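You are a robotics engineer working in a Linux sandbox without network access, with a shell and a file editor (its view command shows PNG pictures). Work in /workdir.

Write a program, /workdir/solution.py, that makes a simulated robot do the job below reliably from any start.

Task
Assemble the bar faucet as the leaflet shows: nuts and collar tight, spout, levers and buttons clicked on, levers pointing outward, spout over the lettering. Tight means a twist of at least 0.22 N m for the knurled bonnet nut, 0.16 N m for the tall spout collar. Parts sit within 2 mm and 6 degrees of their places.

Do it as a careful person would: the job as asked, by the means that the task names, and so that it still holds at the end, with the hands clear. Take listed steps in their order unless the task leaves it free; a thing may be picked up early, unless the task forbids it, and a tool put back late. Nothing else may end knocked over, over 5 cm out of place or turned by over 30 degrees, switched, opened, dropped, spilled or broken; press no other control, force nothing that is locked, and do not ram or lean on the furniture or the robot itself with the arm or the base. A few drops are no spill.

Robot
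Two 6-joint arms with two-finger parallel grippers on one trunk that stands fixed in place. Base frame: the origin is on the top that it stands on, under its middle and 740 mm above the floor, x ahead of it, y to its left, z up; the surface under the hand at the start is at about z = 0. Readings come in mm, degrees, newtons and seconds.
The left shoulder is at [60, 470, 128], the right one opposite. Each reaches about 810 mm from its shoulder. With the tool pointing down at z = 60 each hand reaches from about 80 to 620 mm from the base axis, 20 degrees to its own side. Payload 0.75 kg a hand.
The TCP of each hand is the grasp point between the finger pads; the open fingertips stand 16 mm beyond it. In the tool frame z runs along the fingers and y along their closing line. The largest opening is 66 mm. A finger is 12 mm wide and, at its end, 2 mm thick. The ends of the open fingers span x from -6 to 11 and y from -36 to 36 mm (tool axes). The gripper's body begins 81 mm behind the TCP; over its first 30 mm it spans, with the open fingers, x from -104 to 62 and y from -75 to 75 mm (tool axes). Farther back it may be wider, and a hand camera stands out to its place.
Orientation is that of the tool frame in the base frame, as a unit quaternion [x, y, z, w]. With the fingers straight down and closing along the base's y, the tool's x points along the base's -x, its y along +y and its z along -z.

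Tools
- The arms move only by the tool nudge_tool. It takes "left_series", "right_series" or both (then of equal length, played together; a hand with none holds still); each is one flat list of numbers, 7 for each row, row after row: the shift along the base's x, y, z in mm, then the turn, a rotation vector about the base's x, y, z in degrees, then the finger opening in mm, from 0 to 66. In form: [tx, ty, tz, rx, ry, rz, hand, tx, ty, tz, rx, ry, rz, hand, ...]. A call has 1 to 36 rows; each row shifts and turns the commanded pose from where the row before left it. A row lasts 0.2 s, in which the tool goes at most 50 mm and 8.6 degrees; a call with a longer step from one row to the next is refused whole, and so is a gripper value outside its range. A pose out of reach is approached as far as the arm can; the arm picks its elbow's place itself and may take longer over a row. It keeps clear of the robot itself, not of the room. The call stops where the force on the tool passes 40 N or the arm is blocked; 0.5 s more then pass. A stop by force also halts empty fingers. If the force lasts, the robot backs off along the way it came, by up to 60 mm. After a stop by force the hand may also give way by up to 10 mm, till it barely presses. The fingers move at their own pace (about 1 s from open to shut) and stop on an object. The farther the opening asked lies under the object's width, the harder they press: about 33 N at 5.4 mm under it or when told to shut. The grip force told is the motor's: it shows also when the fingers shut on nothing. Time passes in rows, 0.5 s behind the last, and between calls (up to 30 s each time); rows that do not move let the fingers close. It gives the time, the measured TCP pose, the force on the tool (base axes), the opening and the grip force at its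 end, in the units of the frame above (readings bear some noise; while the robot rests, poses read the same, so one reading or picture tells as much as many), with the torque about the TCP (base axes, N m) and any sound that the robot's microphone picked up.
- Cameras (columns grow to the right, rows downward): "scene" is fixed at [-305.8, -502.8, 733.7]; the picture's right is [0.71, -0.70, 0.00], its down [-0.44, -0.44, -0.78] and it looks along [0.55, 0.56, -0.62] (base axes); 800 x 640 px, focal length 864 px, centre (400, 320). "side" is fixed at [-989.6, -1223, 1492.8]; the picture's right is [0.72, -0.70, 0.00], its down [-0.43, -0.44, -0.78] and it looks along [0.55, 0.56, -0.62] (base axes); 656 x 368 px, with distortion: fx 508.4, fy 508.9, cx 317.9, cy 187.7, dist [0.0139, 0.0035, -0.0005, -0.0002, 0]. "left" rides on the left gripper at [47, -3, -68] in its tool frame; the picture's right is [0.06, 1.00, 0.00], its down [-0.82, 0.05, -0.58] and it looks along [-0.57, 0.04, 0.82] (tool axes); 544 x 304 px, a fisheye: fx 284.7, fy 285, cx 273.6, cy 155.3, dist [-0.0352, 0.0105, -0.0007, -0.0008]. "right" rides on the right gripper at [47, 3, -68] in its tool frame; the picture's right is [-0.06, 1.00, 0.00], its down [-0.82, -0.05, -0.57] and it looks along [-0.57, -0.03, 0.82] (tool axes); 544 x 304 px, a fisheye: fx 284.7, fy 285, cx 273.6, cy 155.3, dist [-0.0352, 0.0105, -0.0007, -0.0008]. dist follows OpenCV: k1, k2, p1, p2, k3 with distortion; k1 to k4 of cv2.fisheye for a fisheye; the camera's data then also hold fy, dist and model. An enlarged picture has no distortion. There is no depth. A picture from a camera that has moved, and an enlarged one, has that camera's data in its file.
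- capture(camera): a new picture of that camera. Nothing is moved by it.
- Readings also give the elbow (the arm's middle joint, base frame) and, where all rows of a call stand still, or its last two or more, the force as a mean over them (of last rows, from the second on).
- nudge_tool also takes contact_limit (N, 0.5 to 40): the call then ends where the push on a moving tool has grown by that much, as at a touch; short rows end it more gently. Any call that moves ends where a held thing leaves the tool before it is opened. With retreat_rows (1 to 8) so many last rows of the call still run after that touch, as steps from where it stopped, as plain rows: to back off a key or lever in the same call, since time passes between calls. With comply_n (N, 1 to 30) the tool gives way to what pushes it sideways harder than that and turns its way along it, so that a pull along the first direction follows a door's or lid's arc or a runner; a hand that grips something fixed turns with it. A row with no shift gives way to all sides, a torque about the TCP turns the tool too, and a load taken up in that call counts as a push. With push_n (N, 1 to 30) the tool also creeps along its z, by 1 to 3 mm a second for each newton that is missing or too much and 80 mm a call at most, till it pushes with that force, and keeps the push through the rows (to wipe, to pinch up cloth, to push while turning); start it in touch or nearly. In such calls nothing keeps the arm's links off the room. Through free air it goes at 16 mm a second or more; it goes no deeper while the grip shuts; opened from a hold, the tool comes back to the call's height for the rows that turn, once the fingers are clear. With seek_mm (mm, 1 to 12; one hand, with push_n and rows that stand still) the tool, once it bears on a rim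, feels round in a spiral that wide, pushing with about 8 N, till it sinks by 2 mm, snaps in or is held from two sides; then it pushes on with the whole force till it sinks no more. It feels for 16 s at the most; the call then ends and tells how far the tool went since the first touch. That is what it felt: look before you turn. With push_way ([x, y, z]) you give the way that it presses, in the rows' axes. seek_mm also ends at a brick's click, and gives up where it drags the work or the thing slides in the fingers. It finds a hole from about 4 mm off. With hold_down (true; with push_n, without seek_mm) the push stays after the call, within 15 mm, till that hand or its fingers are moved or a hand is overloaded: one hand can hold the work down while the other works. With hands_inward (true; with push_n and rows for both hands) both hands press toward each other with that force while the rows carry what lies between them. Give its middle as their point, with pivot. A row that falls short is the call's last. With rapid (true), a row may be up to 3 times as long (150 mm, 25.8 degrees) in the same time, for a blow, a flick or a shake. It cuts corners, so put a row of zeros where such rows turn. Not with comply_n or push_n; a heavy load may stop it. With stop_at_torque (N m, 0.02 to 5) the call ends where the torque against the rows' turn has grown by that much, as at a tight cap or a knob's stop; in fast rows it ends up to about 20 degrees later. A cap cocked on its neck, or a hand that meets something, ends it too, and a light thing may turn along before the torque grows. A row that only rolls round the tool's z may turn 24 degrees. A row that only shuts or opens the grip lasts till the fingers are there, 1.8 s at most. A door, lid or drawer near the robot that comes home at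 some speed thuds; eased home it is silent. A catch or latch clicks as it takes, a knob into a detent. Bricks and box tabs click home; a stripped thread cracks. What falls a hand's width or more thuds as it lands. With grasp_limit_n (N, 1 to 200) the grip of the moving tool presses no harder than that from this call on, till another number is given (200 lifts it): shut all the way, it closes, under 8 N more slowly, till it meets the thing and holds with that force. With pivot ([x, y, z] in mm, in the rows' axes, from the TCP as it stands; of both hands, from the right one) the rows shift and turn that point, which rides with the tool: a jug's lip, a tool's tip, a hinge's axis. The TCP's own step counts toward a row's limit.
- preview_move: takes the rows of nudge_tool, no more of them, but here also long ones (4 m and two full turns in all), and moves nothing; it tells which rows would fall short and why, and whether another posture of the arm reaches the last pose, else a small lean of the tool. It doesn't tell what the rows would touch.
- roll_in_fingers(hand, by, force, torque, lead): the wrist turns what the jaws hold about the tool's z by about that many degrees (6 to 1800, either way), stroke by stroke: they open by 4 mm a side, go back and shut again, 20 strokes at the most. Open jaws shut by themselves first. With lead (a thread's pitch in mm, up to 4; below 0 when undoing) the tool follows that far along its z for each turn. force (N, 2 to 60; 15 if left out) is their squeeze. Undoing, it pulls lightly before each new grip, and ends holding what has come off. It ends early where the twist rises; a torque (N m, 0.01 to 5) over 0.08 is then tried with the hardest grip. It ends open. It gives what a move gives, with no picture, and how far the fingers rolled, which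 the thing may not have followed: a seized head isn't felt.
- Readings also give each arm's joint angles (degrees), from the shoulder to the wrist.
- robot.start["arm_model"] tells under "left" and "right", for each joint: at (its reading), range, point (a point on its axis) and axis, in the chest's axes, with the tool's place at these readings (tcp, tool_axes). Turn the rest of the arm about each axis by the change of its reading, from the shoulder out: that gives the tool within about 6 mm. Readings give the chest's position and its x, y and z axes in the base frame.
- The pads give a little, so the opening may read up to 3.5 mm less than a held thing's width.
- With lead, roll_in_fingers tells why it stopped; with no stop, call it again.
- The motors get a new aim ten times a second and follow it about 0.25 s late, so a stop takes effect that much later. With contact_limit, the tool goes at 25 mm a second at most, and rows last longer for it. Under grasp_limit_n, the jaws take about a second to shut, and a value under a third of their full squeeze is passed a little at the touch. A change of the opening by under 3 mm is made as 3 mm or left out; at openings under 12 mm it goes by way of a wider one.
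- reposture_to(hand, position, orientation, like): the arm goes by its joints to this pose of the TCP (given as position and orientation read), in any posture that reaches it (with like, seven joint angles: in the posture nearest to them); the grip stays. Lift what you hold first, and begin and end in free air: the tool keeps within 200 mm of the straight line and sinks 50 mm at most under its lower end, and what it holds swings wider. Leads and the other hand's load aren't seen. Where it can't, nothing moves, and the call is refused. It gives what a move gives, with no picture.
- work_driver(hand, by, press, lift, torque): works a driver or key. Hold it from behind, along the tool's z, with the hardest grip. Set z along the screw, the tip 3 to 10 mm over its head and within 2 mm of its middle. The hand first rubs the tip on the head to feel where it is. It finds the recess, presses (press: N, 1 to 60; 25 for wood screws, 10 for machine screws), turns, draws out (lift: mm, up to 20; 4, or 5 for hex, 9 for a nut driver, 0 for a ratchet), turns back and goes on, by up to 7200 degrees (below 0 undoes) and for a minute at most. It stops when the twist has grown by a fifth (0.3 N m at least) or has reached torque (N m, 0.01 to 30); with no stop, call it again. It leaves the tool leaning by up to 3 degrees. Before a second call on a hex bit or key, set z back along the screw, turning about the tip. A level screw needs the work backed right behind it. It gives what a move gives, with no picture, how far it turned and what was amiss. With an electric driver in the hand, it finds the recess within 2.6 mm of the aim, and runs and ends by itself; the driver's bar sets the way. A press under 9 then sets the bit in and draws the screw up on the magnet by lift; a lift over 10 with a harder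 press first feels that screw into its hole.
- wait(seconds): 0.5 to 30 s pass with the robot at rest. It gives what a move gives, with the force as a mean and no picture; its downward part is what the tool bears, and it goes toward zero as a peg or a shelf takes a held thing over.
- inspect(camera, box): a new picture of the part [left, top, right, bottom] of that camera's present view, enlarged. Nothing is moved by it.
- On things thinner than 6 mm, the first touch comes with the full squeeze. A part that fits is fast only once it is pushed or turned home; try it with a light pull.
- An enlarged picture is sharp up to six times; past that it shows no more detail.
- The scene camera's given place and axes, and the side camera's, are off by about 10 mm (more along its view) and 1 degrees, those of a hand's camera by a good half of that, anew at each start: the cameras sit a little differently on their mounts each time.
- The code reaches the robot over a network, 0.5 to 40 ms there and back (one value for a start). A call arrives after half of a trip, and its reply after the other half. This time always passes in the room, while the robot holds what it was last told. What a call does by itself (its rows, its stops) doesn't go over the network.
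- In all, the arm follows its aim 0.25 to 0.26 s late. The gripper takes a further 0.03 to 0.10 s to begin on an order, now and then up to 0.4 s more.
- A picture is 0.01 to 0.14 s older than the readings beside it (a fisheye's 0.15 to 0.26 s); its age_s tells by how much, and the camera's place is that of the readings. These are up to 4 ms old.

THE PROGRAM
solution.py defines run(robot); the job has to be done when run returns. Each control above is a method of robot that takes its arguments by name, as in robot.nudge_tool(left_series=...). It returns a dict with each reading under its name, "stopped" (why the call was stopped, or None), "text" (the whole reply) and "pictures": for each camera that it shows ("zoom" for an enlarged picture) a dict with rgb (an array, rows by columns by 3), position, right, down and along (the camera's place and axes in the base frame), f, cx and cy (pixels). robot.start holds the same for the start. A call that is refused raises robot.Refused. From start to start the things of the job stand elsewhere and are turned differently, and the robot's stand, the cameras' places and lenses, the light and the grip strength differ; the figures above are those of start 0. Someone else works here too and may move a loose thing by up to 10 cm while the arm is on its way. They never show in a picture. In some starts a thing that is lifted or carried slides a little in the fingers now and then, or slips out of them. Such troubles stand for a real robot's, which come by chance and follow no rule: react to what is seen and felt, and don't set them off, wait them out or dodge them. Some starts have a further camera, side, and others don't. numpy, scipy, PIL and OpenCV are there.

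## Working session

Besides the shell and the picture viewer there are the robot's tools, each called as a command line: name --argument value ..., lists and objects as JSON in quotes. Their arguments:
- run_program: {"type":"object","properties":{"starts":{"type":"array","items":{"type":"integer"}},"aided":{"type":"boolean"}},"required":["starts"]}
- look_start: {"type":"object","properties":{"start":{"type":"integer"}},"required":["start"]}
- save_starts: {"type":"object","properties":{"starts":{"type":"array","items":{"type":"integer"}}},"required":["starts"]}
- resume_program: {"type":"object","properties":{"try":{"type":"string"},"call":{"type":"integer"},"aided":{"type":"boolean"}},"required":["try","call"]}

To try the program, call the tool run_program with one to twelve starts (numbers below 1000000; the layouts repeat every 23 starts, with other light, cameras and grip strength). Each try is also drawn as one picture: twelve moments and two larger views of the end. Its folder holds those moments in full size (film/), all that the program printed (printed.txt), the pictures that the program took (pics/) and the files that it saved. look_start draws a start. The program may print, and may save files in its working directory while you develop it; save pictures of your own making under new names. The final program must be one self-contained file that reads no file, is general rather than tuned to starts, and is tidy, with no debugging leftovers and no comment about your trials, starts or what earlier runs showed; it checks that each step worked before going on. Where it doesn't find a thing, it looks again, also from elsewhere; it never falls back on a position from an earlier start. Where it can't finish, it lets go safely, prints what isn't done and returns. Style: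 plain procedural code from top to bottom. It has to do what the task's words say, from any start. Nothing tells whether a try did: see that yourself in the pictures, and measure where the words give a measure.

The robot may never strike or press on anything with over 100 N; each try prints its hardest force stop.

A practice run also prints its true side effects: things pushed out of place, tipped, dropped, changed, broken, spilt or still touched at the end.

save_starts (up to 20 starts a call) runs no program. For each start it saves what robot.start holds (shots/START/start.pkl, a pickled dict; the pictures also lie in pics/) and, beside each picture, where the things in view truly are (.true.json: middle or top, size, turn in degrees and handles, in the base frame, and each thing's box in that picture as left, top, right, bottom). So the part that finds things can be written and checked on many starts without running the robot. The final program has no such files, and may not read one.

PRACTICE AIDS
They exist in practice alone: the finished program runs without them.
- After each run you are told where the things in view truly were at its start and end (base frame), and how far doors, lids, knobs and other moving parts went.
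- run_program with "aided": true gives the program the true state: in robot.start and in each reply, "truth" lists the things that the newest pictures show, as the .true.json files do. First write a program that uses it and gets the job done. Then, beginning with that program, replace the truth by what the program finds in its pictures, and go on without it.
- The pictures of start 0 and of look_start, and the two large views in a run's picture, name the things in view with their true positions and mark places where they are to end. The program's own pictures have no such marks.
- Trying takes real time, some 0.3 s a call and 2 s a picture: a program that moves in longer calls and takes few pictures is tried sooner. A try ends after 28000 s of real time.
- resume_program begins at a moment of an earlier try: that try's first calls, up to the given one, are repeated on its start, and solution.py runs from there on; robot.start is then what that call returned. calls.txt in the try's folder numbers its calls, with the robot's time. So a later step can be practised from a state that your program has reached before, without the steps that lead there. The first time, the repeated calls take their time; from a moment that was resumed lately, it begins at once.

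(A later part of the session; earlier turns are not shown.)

```bash
cd /workdir; ls; ls dev runs shots start0/pics
```

```text
dev
m0.png
m1.png
m2.png
pics
runs
shots
solution.py
start0
dev:
Tb_scene1.pkl
a1.py
a2.py
a3.py
a4.py
a5.py
a6.py
a7.py
a8.py
a9.py
armx.py
ba.py
cal.py
cal006.pkl
e1.py
e2.py
e3.py
kin.py
plot.py
show.py
vis.py

runs:
002_start1
003_start0
004_start0
004_start1
004_start2
004_start3
005_start0
005_start1
006_start0
006_start2
006_start3

shots:
0
1
10
11
2
3
4
5
6
7
8
9

start0/pics:
000_left.json
000_left.png
000_right.json
000_right.png
000_scene.json
000_scene.png
000_side.json
000_side.png
```

```bash
cd /workdir; cat dev/kin.py dev/armx.py dev/vis.py dev/cal.py dev/a3.py dev/plot.py dev/show.py
```

```text
import numpy as np
from scipy.spatial.transform import Rotation as Rot
J6=[0,1,3,4,5,6]
def rotv(v): return Rot.from_rotvec(v).as_matrix()
def logR(R): return Rot.from_matrix(R).as_rotvec()
class Kin:
    def __init__(s,start,side):
        m=start['arm_model'][side]
        C=np.array(start['chest axes'],float).T; c=np.array(start['chest position'],float)
        C=np.eye(3); c=np.array([0,0,128.0])
        s.at=np.radians(np.array(m['at'])[J6]); s.pt=np.array(m['point'])[J6]@C.T+c
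        a=np.array(m['axis'])[J6]@C.T; s.ax=a/np.linalg.norm(a,axis=1)[:,None]
        s.p0=C@np.array(m['tcp'])+c; s.R0=Rot.from_matrix(C@np.array(m['tool_axes']).T).as_matrix()
    def fk(s,q,jac=False):
        R=np.eye(3); t=np.zeros(3); A=[];P=[]
        for i in range(6):
            A.append(R@s.ax[i]); P.append(R@s.pt[i]+t)
            Q=rotv(s.ax[i]*(q[i]-s.at[i])); t=t+R@(s.pt[i]-Q@s.pt[i]); R=R@Q
        p=R@s.p0+t; R=R@s.R0
        if not jac: return p,R
        A=np.array(A);P=np.array(P)
        return p,R,np.vstack([np.cross(A,p-P).T,A.T]),P
    def ik(s,p,R,q):
        q=np.array(q,float)
        for _ in range(30):
            pp,RR,J,_P=s.fk(q,True); e=np.r_[p-pp,logR(R@RR.T)]
            d=np.linalg.solve(J,e); q+=d*min(1,0.4/max(abs(d).max(),1e-9))
            if abs(d).max()<1e-7: break
        return q
def joints(r,side): return np.radians(np.array(r[side+'_joint angles'])[J6])
def pose(r,side): return np.array(r[side+'_position'],float),Rot.from_quat(r[side+'_orientation']).as_matrix()
import pickle,time
DOWN=np.diag([-1,1,-1.])
def Rz(d): return rotv([0,0,np.radians(d)])
def Ry(d): return rotv([0,np.radians(d),0])
def Rx(d): return rotv([np.radians(d),0,0])
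LOG=[]
class Arm:
    def __init__(s,robot,side):
        s.robot=robot; s.side=side; s.K=Kin(robot.start,side); s.r=robot.start
        s.p,s.R=pose(s.r,side); s.w=66.
    def rows(s,p,R,w=None,v=40,va=8,still=1):
        if w is not None: s.w=float(w)
        d=np.array(p,float)-s.p; a=np.degrees(logR(R@s.R.T))
        n=int(max(1,np.ceil(np.linalg.norm(d)/v),np.ceil(np.linalg.norm(a)/va)))
        s.p=np.array(p,float); s.R=R
        return [[*map(float,d/n),*map(float,a/n),s.w]]*n+[[0,0,0,0,0,0,s.w]]*still
    def send(s,rows,**k):
        for i in range(0,len(rows),36):
            s.r=s.robot.nudge_tool(**{s.side+'_series':sum(rows[i:i+36],[])},**k)
            if s.r['stopped']: print('STOP',s.r['stopped']); break
        return s.r
    def go(s,p,R,w=None,**k): return s.send(s.rows(p,R,w,**k))
    def snap(s,tag,box=None,cam=None):
        cam=cam or s.side
        r=s.robot.capture(camera=cam) if box is None else s.robot.inspect(camera=cam,box=box)
        pic=r['pictures'][cam if box is None else 'zoom']
        LOG.append(dict(tag=tag,side=s.side,cam=cam,pic=pic,cmd=(s.p.copy(),s.R.copy()),r={k:v for k,v in s.r.items() if k not in('pictures','text')},truth=r.get('truth')))
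        return pic
def save(robot): pickle.dump((dict(robot.start),LOG),open('log.pkl','wb'))
def proj(pic,P):
    d=np.array(P,float)-pic['position']; return pic['cx']+pic['f']*(d@pic['right'])/(d@pic['along']),pic['cy']+pic['f']*(d@pic['down'])/(d@pic['along'])
import numpy as np, cv2
from scipy.spatial.transform import Rotation as Rot
def rotv(v): return cv2.Rodrigues(np.asarray(v,float))[0]
def logR(R): return Rot.from_matrix(R).as_rotvec()
def T4(R=np.eye(3),p=(0,0,0)):
    T=np.eye(4); T[:3,:3]=R; T[:3,3]=p; return T
def inv(T): return T4(T[:3,:3].T,-T[:3,:3].T@T[:3,3])
def app(T,P): return np.asarray(P,float)@T[:3,:3].T+T[:3,3]
def step(d): return T4(rotv(d[3:6]),d[:3])
def ortho(R):
    U,_,V=np.linalg.svd(R); return U@V
class View:
    def __init__(s,pic):
        s.rgb=pic['rgb']; s.h,s.w=s.rgb.shape[:2]
        s.f=np.array([pic['f'],pic.get('fy',pic['f'])]); s.c=np.array([pic['cx'],pic['cy']])-0.5
        s.k=np.array(pic['dist']) if pic.get('model')=='fisheye' else None
        s.T=T4(ortho(np.array([pic['right'],pic['down'],pic['along']]).T),pic['position'])
        s.img=np.log(cv2.GaussianBlur(s.rgb.astype(np.float32),(0,0),0.8)+12)
    def pix(s,P):
        xy=P[...,:2]/np.maximum(P[...,2:],1e-3)
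        if s.k is not None:
            r=np.maximum(np.linalg.norm(xy,axis=-1,keepdims=True),1e-9); t=np.arctan(r); t2=t*t
            xy=xy*t*(1+t2*(s.k[0]+t2*(s.k[1]+t2*(s.k[2]+t2*s.k[3]))))/r
        return xy*s.f+s.c
    def ray(s,uv):
        xy=(np.asarray(uv,float)-s.c)/s.f
        if s.k is None: d=np.concatenate([xy,np.ones_like(xy[...,:1])],-1); return d/np.linalg.norm(d,axis=-1,keepdims=True)
        r=np.maximum(np.linalg.norm(xy,axis=-1,keepdims=True),1e-9); t=r
        for _ in range(6): t2=t*t; t=r/(1+t2*(s.k[0]+t2*(s.k[1]+t2*(s.k[2]+t2*s.k[3]))))
        return np.concatenate([xy/r*np.sin(t),np.cos(t)],-1)
    def sample(s,uv,img=None):
        uv=uv.astype(np.float32); return cv2.remap(s.img if img is None else img,uv[...,0],uv[...,1],cv2.INTER_LINEAR,borderMode=cv2.BORDER_REPLICATE)
def circle(r,z,n=48,c=(0,0)):
    a=np.arange(n)*2*np.pi/n
    return np.c_[c[0]+r*np.cos(a),c[1]+r*np.sin(a),np.full(n,z),-np.sin(a),np.cos(a),np.zeros(n)]
def line(a,b,n=20):
    a=np.array(a,float);b=np.array(b,float); t=(np.arange(n)+.5)/n
    return np.c_[a+t[:,None]*(b-a),np.tile((b-a)/np.linalg.norm(b-a),(n,1))]
def draw(v,T,E,im=None,col=(0,255,0),sc=1):
    if im is None: im=cv2.resize(cv2.cvtColor(v.rgb,cv2.COLOR_RGB2BGR),None,fx=sc,fy=sc,interpolation=cv2.INTER_CUBIC)
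    for u in (v.pix(app(T,E[:,:3]))+.5)*sc-.5:
        if abs(u).max()<4000: cv2.circle(im,(int(u[0]*16),int(u[1]*16)),12,col,-1,cv2.LINE_AA,4)
    return im
def rectify(v,T,z,x,y,res):
    X,Y=np.meshgrid(np.arange(x[0],x[1],res),np.arange(y[1],y[0],-res))
    return v.sample(v.pix(app(T,np.stack([X,Y,np.full_like(X,z)],-1))),v.rgb)

def edge_peaks(v,uv,nrm,reach,K=4):
    st=max(1.0,reach/24); t=np.arange(-np.ceil(reach/st)-2,np.ceil(reach/st)+3)*st
    tan=nrm[:,::-1]*[1,-1]; base=uv[:,None]+t[None,:,None]*nrm[:,None]
    a,b,c=(v.sample(base+k*1.3*tan[:,None]) for k in(-1,0,1)); m=(a+b+c)/3
    g=np.linalg.norm(m[:,2:]-m[:,:-2],axis=2)/2; gt=np.linalg.norm(c-a,axis=2)[:,1:-1]/2.6
    l,mid,r=g[:,:-2],g[:,1:-1],g[:,2:]
    s=np.where((mid>l)&(mid>=r),mid-gt[:,1:-1]*st-0.008,0); s=np.maximum(s,0)
    pos=t[2:-2]+st*0.5*(l-r)/np.minimum(l-2*mid+r,-1e-6)
    k=np.argsort(-s,1)[:,:K]; s=np.take_along_axis(s,k,1)
    return np.where(s>0,np.take_along_axis(pos,k,1),1e3),s/(s+0.035)
def hidden(P,eye,posts):
    d=eye-P; out=np.zeros(len(P),bool); dz=np.where(abs(d[:,2])<1e-6,1e-6,d[:,2])
    for x,y,r,z0,z1 in posts:
        a,b=(z0+0.2-P[:,2])/dz,(z1-0.2-P[:,2])/dz
        lo,hi=np.maximum(np.minimum(a,b),0),np.minimum(np.maximum(a,b),1)
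        o=P[:,:2]-[x,y]; t=np.clip(-(o*d[:,:2]).sum(1)/np.maximum((d[:,:2]**2).sum(1),1e-9),lo,hi)
        out|=(hi>lo)&(np.linalg.norm(o+t[:,None]*d[:,:2],axis=1)<r-0.15)
    return out
def model_edges(m,T):
    eye=inv(T)[:3,3]; E=[m['edges']]
    for x,y,r,z0,z1 in m['posts']:
        o=eye[:2]-[x,y]; L=np.linalg.norm(o)
        if L>r*1.3 and z1-z0>3:
            for sg in(-1,1):
                a=np.arctan2(o[1],o[0])+sg*np.arccos(r/L); p=(x+r*np.cos(a),y+r*np.sin(a))
                E.append(line((*p,z0),(*p,z1),max(1,int((z1-z0)/2.5*L/np.linalg.norm(eye-[x,y,z1])))))
    E=np.vstack(E); return E[~hidden(E[:,:3],eye,m['posts'])]

def edge_distances(v):
    if getattr(v,'dt',None) is None:
        gx,gy=(cv2.Sobel(v.img,-1,a,1-a,scale=1/8) for a in(1,0))
        k=(gx*gx+gy*gy).argmax(2)[...,None]; gx,gy=(np.take_along_axis(g,k,2)[...,0] for g in(gx,gy))
        e=cv2.Canny((gx*4000).astype(np.int16),(gy*4000).astype(np.int16),60,120,L2gradient=True)>0
        a=np.arctan2(gy,gx)*8/np.pi
        v.dt=np.stack([cv2.distanceTransform((~(e&(abs((a-b+4)%8-4)<1))).astype(np.uint8),cv2.DIST_L2,3) for b in range(8)])
    return v.dt
def linearise(v,T,E):
    P=app(T,E[:,:3]); uv=v.pix(P); ok=(P[:,2]>10)&(uv>3).all(1)&(uv<[v.w-4,v.h-4]).all(1)
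    if getattr(v,'mask',None) is not None and len(uv): ok&=v.sample(uv[None],v.mask)[0]==0
    E,P,uv=E[ok],P[ok],uv[ok]
    D=np.stack([(v.pix(P+0.01*T[:3,i])-uv)*100 for i in range(3)],1)
    tan=np.einsum('nji,nj->ni',D,E[:,3:6]); nrm=tan[:,::-1]*[1,-1]/np.maximum(np.linalg.norm(tan,axis=1,keepdims=True),1e-9)
    D=np.concatenate([D,np.cross(E[:,:3,None],D,axis=1)],1)
    return uv,nrm,np.einsum('nji,ni->nj',D,nrm),E,D
def delta(A,B):
    D=inv(A)@B; return np.r_[D[:3,3],logR(D[:3,:3])]
RNG=np.random.default_rng(0)
def scatter(cov,n): return RNG.standard_normal((n,6))@np.linalg.cholesky(cov).T
def search(v,m,T0,cov,keep=4):
    uv,nrm,J,E,D=linearise(v,T0,model_edges(m,T0))
    if len(uv)<15: return []
    k=RNG.permutation(len(uv))[:140]; nrm,J,P=nrm[k],J[k],E[k,:3].astype(np.float32)
    dt=edge_distances(v); b=np.round(np.arctan2(nrm[:,1],nrm[:,0])*8/np.pi).astype(int)%8
    prior=np.linalg.inv(cov); H=J.T@J/len(J); spread=np.sqrt(np.trace(H@cov))
    def score(X,s):
        R=(T0[:3,:3]@Rot.from_rotvec(X[:,3:]).as_matrix()).astype(np.float32)
        p=(v.pix(P@R.transpose(0,2,1)+app(T0,X[:,:3]).astype(np.float32)[:,None])+.5).astype(int)
        d=dt[b,np.clip(p[...,1],0,v.h-1),np.clip(p[...,0],0,v.w-1)]
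        return 100*(1/(1+(d/s)**2)).mean(1)-0.5*((X@prior)*X).sum(1)
    X=np.vstack([np.zeros(6),scatter(cov*1.5,int(np.clip(40*spread**1.5,200,6000)))]); s=float(np.clip(spread/4,1.5,6))
    X=X[np.argsort(-score(X,s))[:20]]
    for s in np.geomspace(s,1.2,int(5+s)):
        Y=X[:,None]+scatter(np.linalg.inv(prior*3+H*5/s**2),20*24).reshape(20,24,6); Y[:,0]=X
        S=score(Y.reshape(-1,6),s).reshape(20,24); X=Y[np.arange(20),S.argmax(1)]
    out=[]
    for x in X[np.argsort(-S.max(1))]:
        if len(out)<keep and all((x-y)@H@(x-y)>2 for y in out): out.append(x)
    return [T0@step(x) for x in out]
def refine(v,m,T,T0,prior,gain=0.5):
    for reach,sched in((6,(4,3,2,1.5)),(3,(1.5,1.2,1.2))):
        uv,nrm,J,E,_=linearise(v,T,model_edges(m,T))
        if len(uv)<15: return None
        pos,w=edge_peaks(v,uv,nrm,reach,3); d0=delta(T0,T); x=np.zeros(6)
        for s in sched:
            r=pos-(J@x)[:,None]; k=w/(1+(r/s)**2)**2; fitness=k.max(1); k=k*k/(k.sum(1,keepdims=True)+1e-9)*4*gain/s**2
            H=(J.T*k.sum(1))@J; x=x+np.linalg.solve(H+prior,(k*r).sum(1)@J-prior@(x+d0))
        T=T@step(x)
    d=x+d0
    return dict(T=T,H=H,score=fitness.mean(),n=len(k),E=E,k=fitness,merit=100*fitness.mean()-0.5*d@prior@d)
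def fit(v,m,T0,cov):
    prior=np.linalg.inv(cov); F=[refine(v,m,T,T0,prior) for T in search(v,m,T0,cov)]
    return max((f for f in F if f),key=lambda f:f['merit'],default=None)
def sig(xy,z,tilt,yaw): return np.diag(np.r_[xy,xy,z,np.radians([tilt,tilt,yaw])]**2)
import sys,time; sys.path.insert(0,'dev')
from show import *; from kin import Kin,joints,pose; from vis import *
from a3 import qread,grav
np.set_printoptions(precision=2,suppress=True,linewidth=170)
def oval(cx,cy,a,b,z,n=16,a0=0,a1=360):
    t=np.radians(a0+(np.arange(n)+.5)/n*(a1-a0)); d=np.c_[-a*np.sin(t),b*np.cos(t),0*t]
    return np.c_[cx+a*np.cos(t),cy+b*np.sin(t),0*t+z,d/np.linalg.norm(d,axis=1)[:,None]]
G0=dict(sp=51,h=36.4,ox=0,oy=0,bx=60.4,by=110.9,r1=9.5,r2=10.56,r3=12.63,r4=13.6,c1=1.56,c4=1.53,lx=-43.3,hy=.4,cy=0,dz=1.6)
def body(g):
    sp,h=g['sp'],g['h']; o=g['ox']; oy=g['oy']
    e=[circle(r,z,24,(0,y)) for y in(-sp,0,sp) for r,z in((g['r1'],-g['c1']),(g['r2'],0),(g['r3'],0),(g['r4'],-g['c4']))]
    z=-h-g['dz']
    e+=[line((o+a*g['bx'],-105,z),(o+a*g['bx'],105,z),30) for a in(-1,1)]+[line((o-55,oy+a*g['by'],z),(o+55,oy+a*g['by'],z),20) for a in(-1,1)]
    x=g['lx']; a=g['hy']; b=g['cy']; z=-h
    e+=[line((x-7,y+a,z),(x+(7 if y>50 else 4),y+a,z),4) for y in(73,69.9,63,59.9,35.5,32.3)]+[line((x+7.6,28+a,z),(x+7.6,40+a,z),4),oval(x,49.4+a,7.9,7.8,z),oval(x,49.4+a,5.4,4.6,z,12)]
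    e+=[line((x-4,y+b,z),(x+4,y+b,z),4) for y in(-53.9,-56.7,-65.9,-68.7)]+[line((x-6.8,-55+b,z),(x-6.8,-63+b,z),4),oval(x,-44.9+b,7,6.9,z),oval(x,-44.9+b,4.7,4,z,12),oval(x,-30.6+b,7,6.9,z,10,-10,190)]
    return dict(edges=np.vstack(e),posts=[(0,y,g['r4'],-h,-1.3) for y in(-sp,0,sp)])
NP=19
def campose(K,Xn,y,q,g=None):
    g=grav(K,q) if g is None else g
    p,R=K.fk(q+y[:6]+y[12:18]*g); return T4(R,p)@Xn@step(y[6:12])
SIG=np.r_[np.radians([.6,.8,.8,2.5,2.5,2.5]),5,5,5,np.radians([.6]*3),np.radians([.001,.1,.3,.5,.5,.001]),.02]
def bodypose(b): return T4(rotv([0,0,b[2]]),[b[0],b[1],72])
def numjac(f,x,h):
    f0=f(x); return f0,np.stack([(f(x+np.eye(len(x))[i]*h[i])-f0)/h[i] for i in range(len(x))],1)
def brass_guess(v,Tc):
    T=inv(Tc)@T4(p=[0,0,66]); im=rectify(v,T,0,(150,450),(-200,200),1.0)
    hsv=cv2.cvtColor(im,cv2.COLOR_RGB2HSV); m=((hsv[...,1]>185)&(hsv[...,0]>8)&(hsv[...,0]<35)&(hsv[...,2]>40)).astype(np.uint8)
    m=cv2.morphologyEx(m,cv2.MORPH_CLOSE,np.ones((7,7)))
    c=max(cv2.findContours(m,cv2.RETR_EXTERNAL,cv2.CHAIN_APPROX_NONE)[0],key=cv2.contourArea)
    (u,w),(a,b),ang=cv2.minAreaRect(c); ang=-(ang+(90 if a>b else 0)); ang=(ang+90)%180-90
    print('blob',a,b); return np.array([150+u,200-w,np.radians(ang)])
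def calibrate(s,L,side,m,order):
    K=Kin(s,side); E=[e for e in L if e['side']==side and e['tag'] in('cal','small','calz')]
    V=[View(e['pic']) for e in E]; Q=[qread(K,e['r'],side) for e in E]; GR=[grav(K,q) for q in Q]
    Xs=[inv(T4(*K.fk(q)[::-1]))@v.T for q,v in zip(Q,V)]; Xn=T4(ortho(np.mean(Xs,0)[:3,:3]),np.mean(Xs,0)[:3,3])
    g=np.percentile([v.rgb.max(2) for v in V if v.k is not None],70,axis=0); mask=(g<0.5*np.median(g[:80])).astype(np.uint8); mask[:90]=0; mask[200:]=1; mask=cv2.dilate(mask,np.ones((9,9),np.uint8))
    x=np.r_[np.zeros(NP),[t for t in s['truth'] if 'body' in t['name']][0]['centre'][:2],0]; x0=x.copy(); S=np.r_[SIG,30,30,.2]; P=np.diag(S**2); obs=[]
    def pred(x,i):
        T=inv(campose(K,Xn,x[:NP],Q[i],GR[i]))@bodypose(x[NP:]); T[:3,3]/=1+x[18]; return T
    for i in order:
        v=V[i]
        if v.k is None: continue
        v.mask=mask; T=pred(x,i); _,J=numjac(lambda z:delta(T,pred(z,i)),x,S*1e-3)
        C=J@P@J.T*1.5+sig(.7,.7,.3,.3) if obs else sig(20,10,3.5,6)
        f=fit(v,m,T,C)
        if f is None or f['n']<60 or f['score']<(0.35 if obs else .48): print('skip',i,f and round(f['score'],2),end=' '); continue
        W=np.linalg.inv(np.linalg.inv(f['H']+1e-6*np.eye(6))+sig(.25,.25,.08,.08)); obs.append((i,f,W))
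        for it in range(2 if len(obs)<6 or i==order[-1] else 1 if len(obs)<12 or len(obs)%6==0 else 0):
            A=np.diag(S**-2.); b=-A@(x-x0)
            for j,ff,W in obs:
                r,J=numjac(lambda z:delta(ff['T'],pred(z,j)),x,S*1e-3); w=1/(1+r@W@r/15); A=A+w*J.T@W@J; b=b-w*J.T@W@r
            P=np.linalg.inv(A); x=x+P@b
    R=np.array([delta(ff['T'],pred(x,j)) for j,ff,W in obs]); R[:,3:]=np.degrees(R[:,3:])
    print(side,len(obs),'score',np.round([f['score'] for _,f,_ in obs],2).min(),'mad',1.48*np.median(abs(R),0),'\n off',np.degrees(x[:6]),'mount',x[6:9],np.degrees(x[9:12]),'flex',np.degrees(x[12:18]),'body',x[19:21],np.degrees(x[21]),'scale%',x[18]*100,np.sqrt(P[18,18])*100)
    return dict(K=K,Xn=Xn,x=x,obs=obs,V=V,Q=Q,E=E,R=R,P=P)
def refine_geometry(items,g,keys):
    # items: (view, T, model function); poses are eliminated per view
    A=np.eye(len(keys))*0.1; b=np.zeros(len(keys))
    for v,T,fn in items:
        m=fn(g); E=m['edges']; idx=np.arange(len(E)); E=np.c_[E,idx][~hidden(E[:,:3],inv(T)[:3,3],m['posts'])]
        uv,nrm,J,E,_=linearise(v,T,E); idx=E[:,6].astype(int)
        pos,w=edge_peaks(v,uv,nrm,3,2); k=w/(1+(pos/1.5)**2)**2; r=pos[np.arange(len(k)),k.argmax(1)]; k=k.max(1); r=np.where(k>1e-3,r,0)
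        D=np.stack([((fn({**g,n:g[n]+.01})['edges'][idx,:3]-E[:,:3])*100*J[:,:3]).sum(1) for n in keys],1)
        Hp=np.linalg.inv((J.T*k)@J+np.diag([.01,.01,.01,1,1,1])); B=(D.T*k)@J
        A+=(D.T*k)@D-B@Hp@B.T; b+=(D.T*k)@r-B@Hp@((J.T*k)@r)
    d=np.linalg.solve(A,b); return {**g,**{n:round(float(g[n]+e),2) for n,e in zip(keys,d)}}
if __name__=='__main__':
    g=dict(G0); items=[]
    for run in('005_start0','005_start1'):
        s,L=load(run)
        for side in('left','right'):
            c=calibrate(s,L,side,body(g),[18,6,4,8,2,10,12,14,16,20])
            for i,f,W in c['obs']:
                items.append([c['V'][i],f['T'],body]); vz=c['V'][i+1]; vz.mask=(vz.rgb.max(2)<45).astype(np.uint8); items.append([vz,f['T'],body])
    for it in range(7):
        m=body(g)
        for item in items:
            f=fit(item[0],m,item[1],sig(.7,.7,.4,.4))
            item[1]=f['T'] if f else item[1]; item.append(f['score'] if f else 0)
        g=refine_geometry([i[:3] for i in items if i[-1]>.25],g,[k for k in g if k not in('sp',)]); print(np.mean([i[-1] for i in items]).round(3),g)
    grid([draw(i[0],i[1],model_edges(m,i[1])) for i in(items[1],items[3],items[13])],3,'m0.png')
import sys,time; sys.path.insert(0,'dev')
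from show import *; from kin import Kin,joints,pose; from vis import *
from scipy.optimize import least_squares
np.set_printoptions(precision=2,suppress=True,linewidth=170)
def qread(K,r,side):
    q=joints(r,side); p,R=pose(r,side); pp,RR,J,P=K.fk(q,True)
    A=np.vstack([np.eye(6)/np.radians(0.03),J[:3]/0.03,J[3:]/0.0006]); b=np.r_[np.zeros(6),(p-pp)/0.03,logR(R@RR.T)/0.0006]
    return q+np.linalg.lstsq(A,b,rcond=None)[0]
def grav(K,q):
    p,R,J,P=K.fk(q,True); A=J[3:].T
    ms=[(0.8,1,P[1]+0.7*(P[2]-P[1])),(0.35,2,P[2]+.35*(P[4]-P[2])),(0.4,3,P[2]+.8*(P[4]-P[2])),(0.1,4,P[4]+45*R[:,2]),(0.8,5,p-105*R[:,2]-8*R[:,0])]
    return np.array([sum(m*np.cross(A[j],c-P[j])[2]*-9.81e-3 for m,k,c in ms if k>=j) for j in range(6)])
if __name__=='__main__':
  for run in ('006_start0','006_start2','006_start3'):
    s,L=load(run); T,X,cnt=pickle.load(open(f'runs/{run}/ba.pkl','rb'))
    KK={sd:Kin(s,sd) for sd in('left','right')}
    D=[]
    for e,Tt,c in zip(L,T,cnt):
        K=KK[e['side']]; q=qread(K,e['r'],e['side']); p,R=K.fk(q); qc=K.ik(*e['cmd'],q)
        D.append((e['side']=='right',K,q,grav(K,q),inv(T4(R,p))@View(e['pic']).T,Tt,c,qc,e['tag']))
    Xn={k:[d[4] for d in D if d[0]==k][5] for k in(0,1)}
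    def res(x,mode,full=False):
        out=[]
        for sd,K,q,g,_,Tt,c,qc,tag in D:
            y=x[7+24*sd:31+24*sd]; dq=y[:6]+(y[12:18]*g if mode>0 else 0)+(y[18:24]*np.tanh(g/0.03) if mode>1 else 0)
            p,R=K.fk(q+np.radians(dq)); M=T4(R,p)@Xn[sd]@step(np.r_[y[6:9],np.radians(y[9:12])])
            Tb=T4(Tt[:3,:3],(Tt[:3,3]-[300,0,100])*(1+x[6]/100)+[300,0,100]); Tb=step(np.r_[x[:3],np.radians(x[3:6])])@Tb
            f=Tb@[0,0,150,1]-M@[0,0,150,1]
            out.append(np.r_[f[:3],np.degrees(logR(Tb[:3,:3]@M[:3,:3].T))*3]*(c>40))
        out=np.array(out)
        if full: return out[cnt>40]/[1,1,1,3,3,3]
        return np.r_[out.ravel(),x[:3]/20,x[3:7]/3,*[np.r_[x[7+24*k:13+24*k]/3,x[13+24*k:16+24*k]/5,x[16+24*k:19+24*k]/.6,x[19+24*k:25+24*k]/[.1,.3,.5,3,3,3],x[25+24*k:31+24*k]/.5] for k in(0,1)]]
    for mode in(0,2):
        x=least_squares(res,np.zeros(55),args=(mode,),loss='soft_l1',max_nfev=12).x; r=res(x,mode,True)
        print(run,mode,'mad',np.median(abs(r),0)*1.48,'sim',x[:7])
        for k in(0,1): y=x[7+24*k:]; print('   off',y[:6],'cam',y[6:12],'\n   flex',y[12:18],'lash',y[18:24])
    print(res(x,2,True)[-9:])
import numpy as np, cv2
def panel(series,title='',w=400,h=260,eq=False):
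    img=np.full((h,w,3),255,np.uint8)
    X=np.concatenate([np.asarray(s[0],float) for s in series]);Y=np.concatenate([np.asarray(s[1],float) for s in series])
    x0,x1,y0,y1=X.min(),X.max()+1e-9,Y.min(),Y.max()+1e-9
    cols=[(200,0,0),(0,140,0),(0,0,220),(0,140,200),(150,0,150),(90,90,90)]
    f=lambda x,y:(int(40+(x-x0)/(x1-x0)*(w-50)),int(h-20-(y-y0)/(y1-y0)*(h-45)))
    if y0<0<y1: cv2.line(img,f(x0,0),f(x1,0),(200,200,200))
    for i,s in enumerate(series):
        P=[f(a,b) for a,b in zip(s[0],s[1])]
        if len(s)<3:
            for a,b in zip(P,P[1:]): cv2.line(img,a,b,cols[i%6],1,cv2.LINE_AA)
        for a in P: cv2.circle(img,a,2,cols[i%6],-1)
    T=lambda t,p: cv2.putText(img,t,p,0,0.38,(0,0,0),1,cv2.LINE_AA)
    T(title,(45,12));T('%.3g'%y1,(0,25));T('%.3g'%y0,(0,h-20));T('%.3g'%x0,(40,h-5));T('%.3g'%x1,(w-40,h-5))
    return img
def grid(ims,n,fn):
    h=max(i.shape[0] for i in ims);w=max(i.shape[1] for i in ims)
    ims=[np.pad(i,((0,h-i.shape[0]),(0,w-i.shape[1]),(0,0))) for i in ims]
    while len(ims)%n: ims.append(np.zeros_like(ims[0]))
    cv2.imwrite(fn,np.vstack([np.hstack(ims[i:i+n]) for i in range(0,len(ims),n)]))
import sys,pickle,cv2; sys.path.insert(0,'dev')
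from plot import *
def load(run): return pickle.load(open(f'runs/{run}/log.pkl','rb'))
def lab(e,sc=1):
    im=cv2.cvtColor(e['pic']['rgb'],cv2.COLOR_RGB2BGR)
    if sc!=1: im=cv2.resize(im,None,fx=sc,fy=sc,interpolation=cv2.INTER_AREA)
    cv2.putText(im,e['tag'],(3,12),0,0.45,(0,255,255),1,cv2.LINE_AA); return im
```

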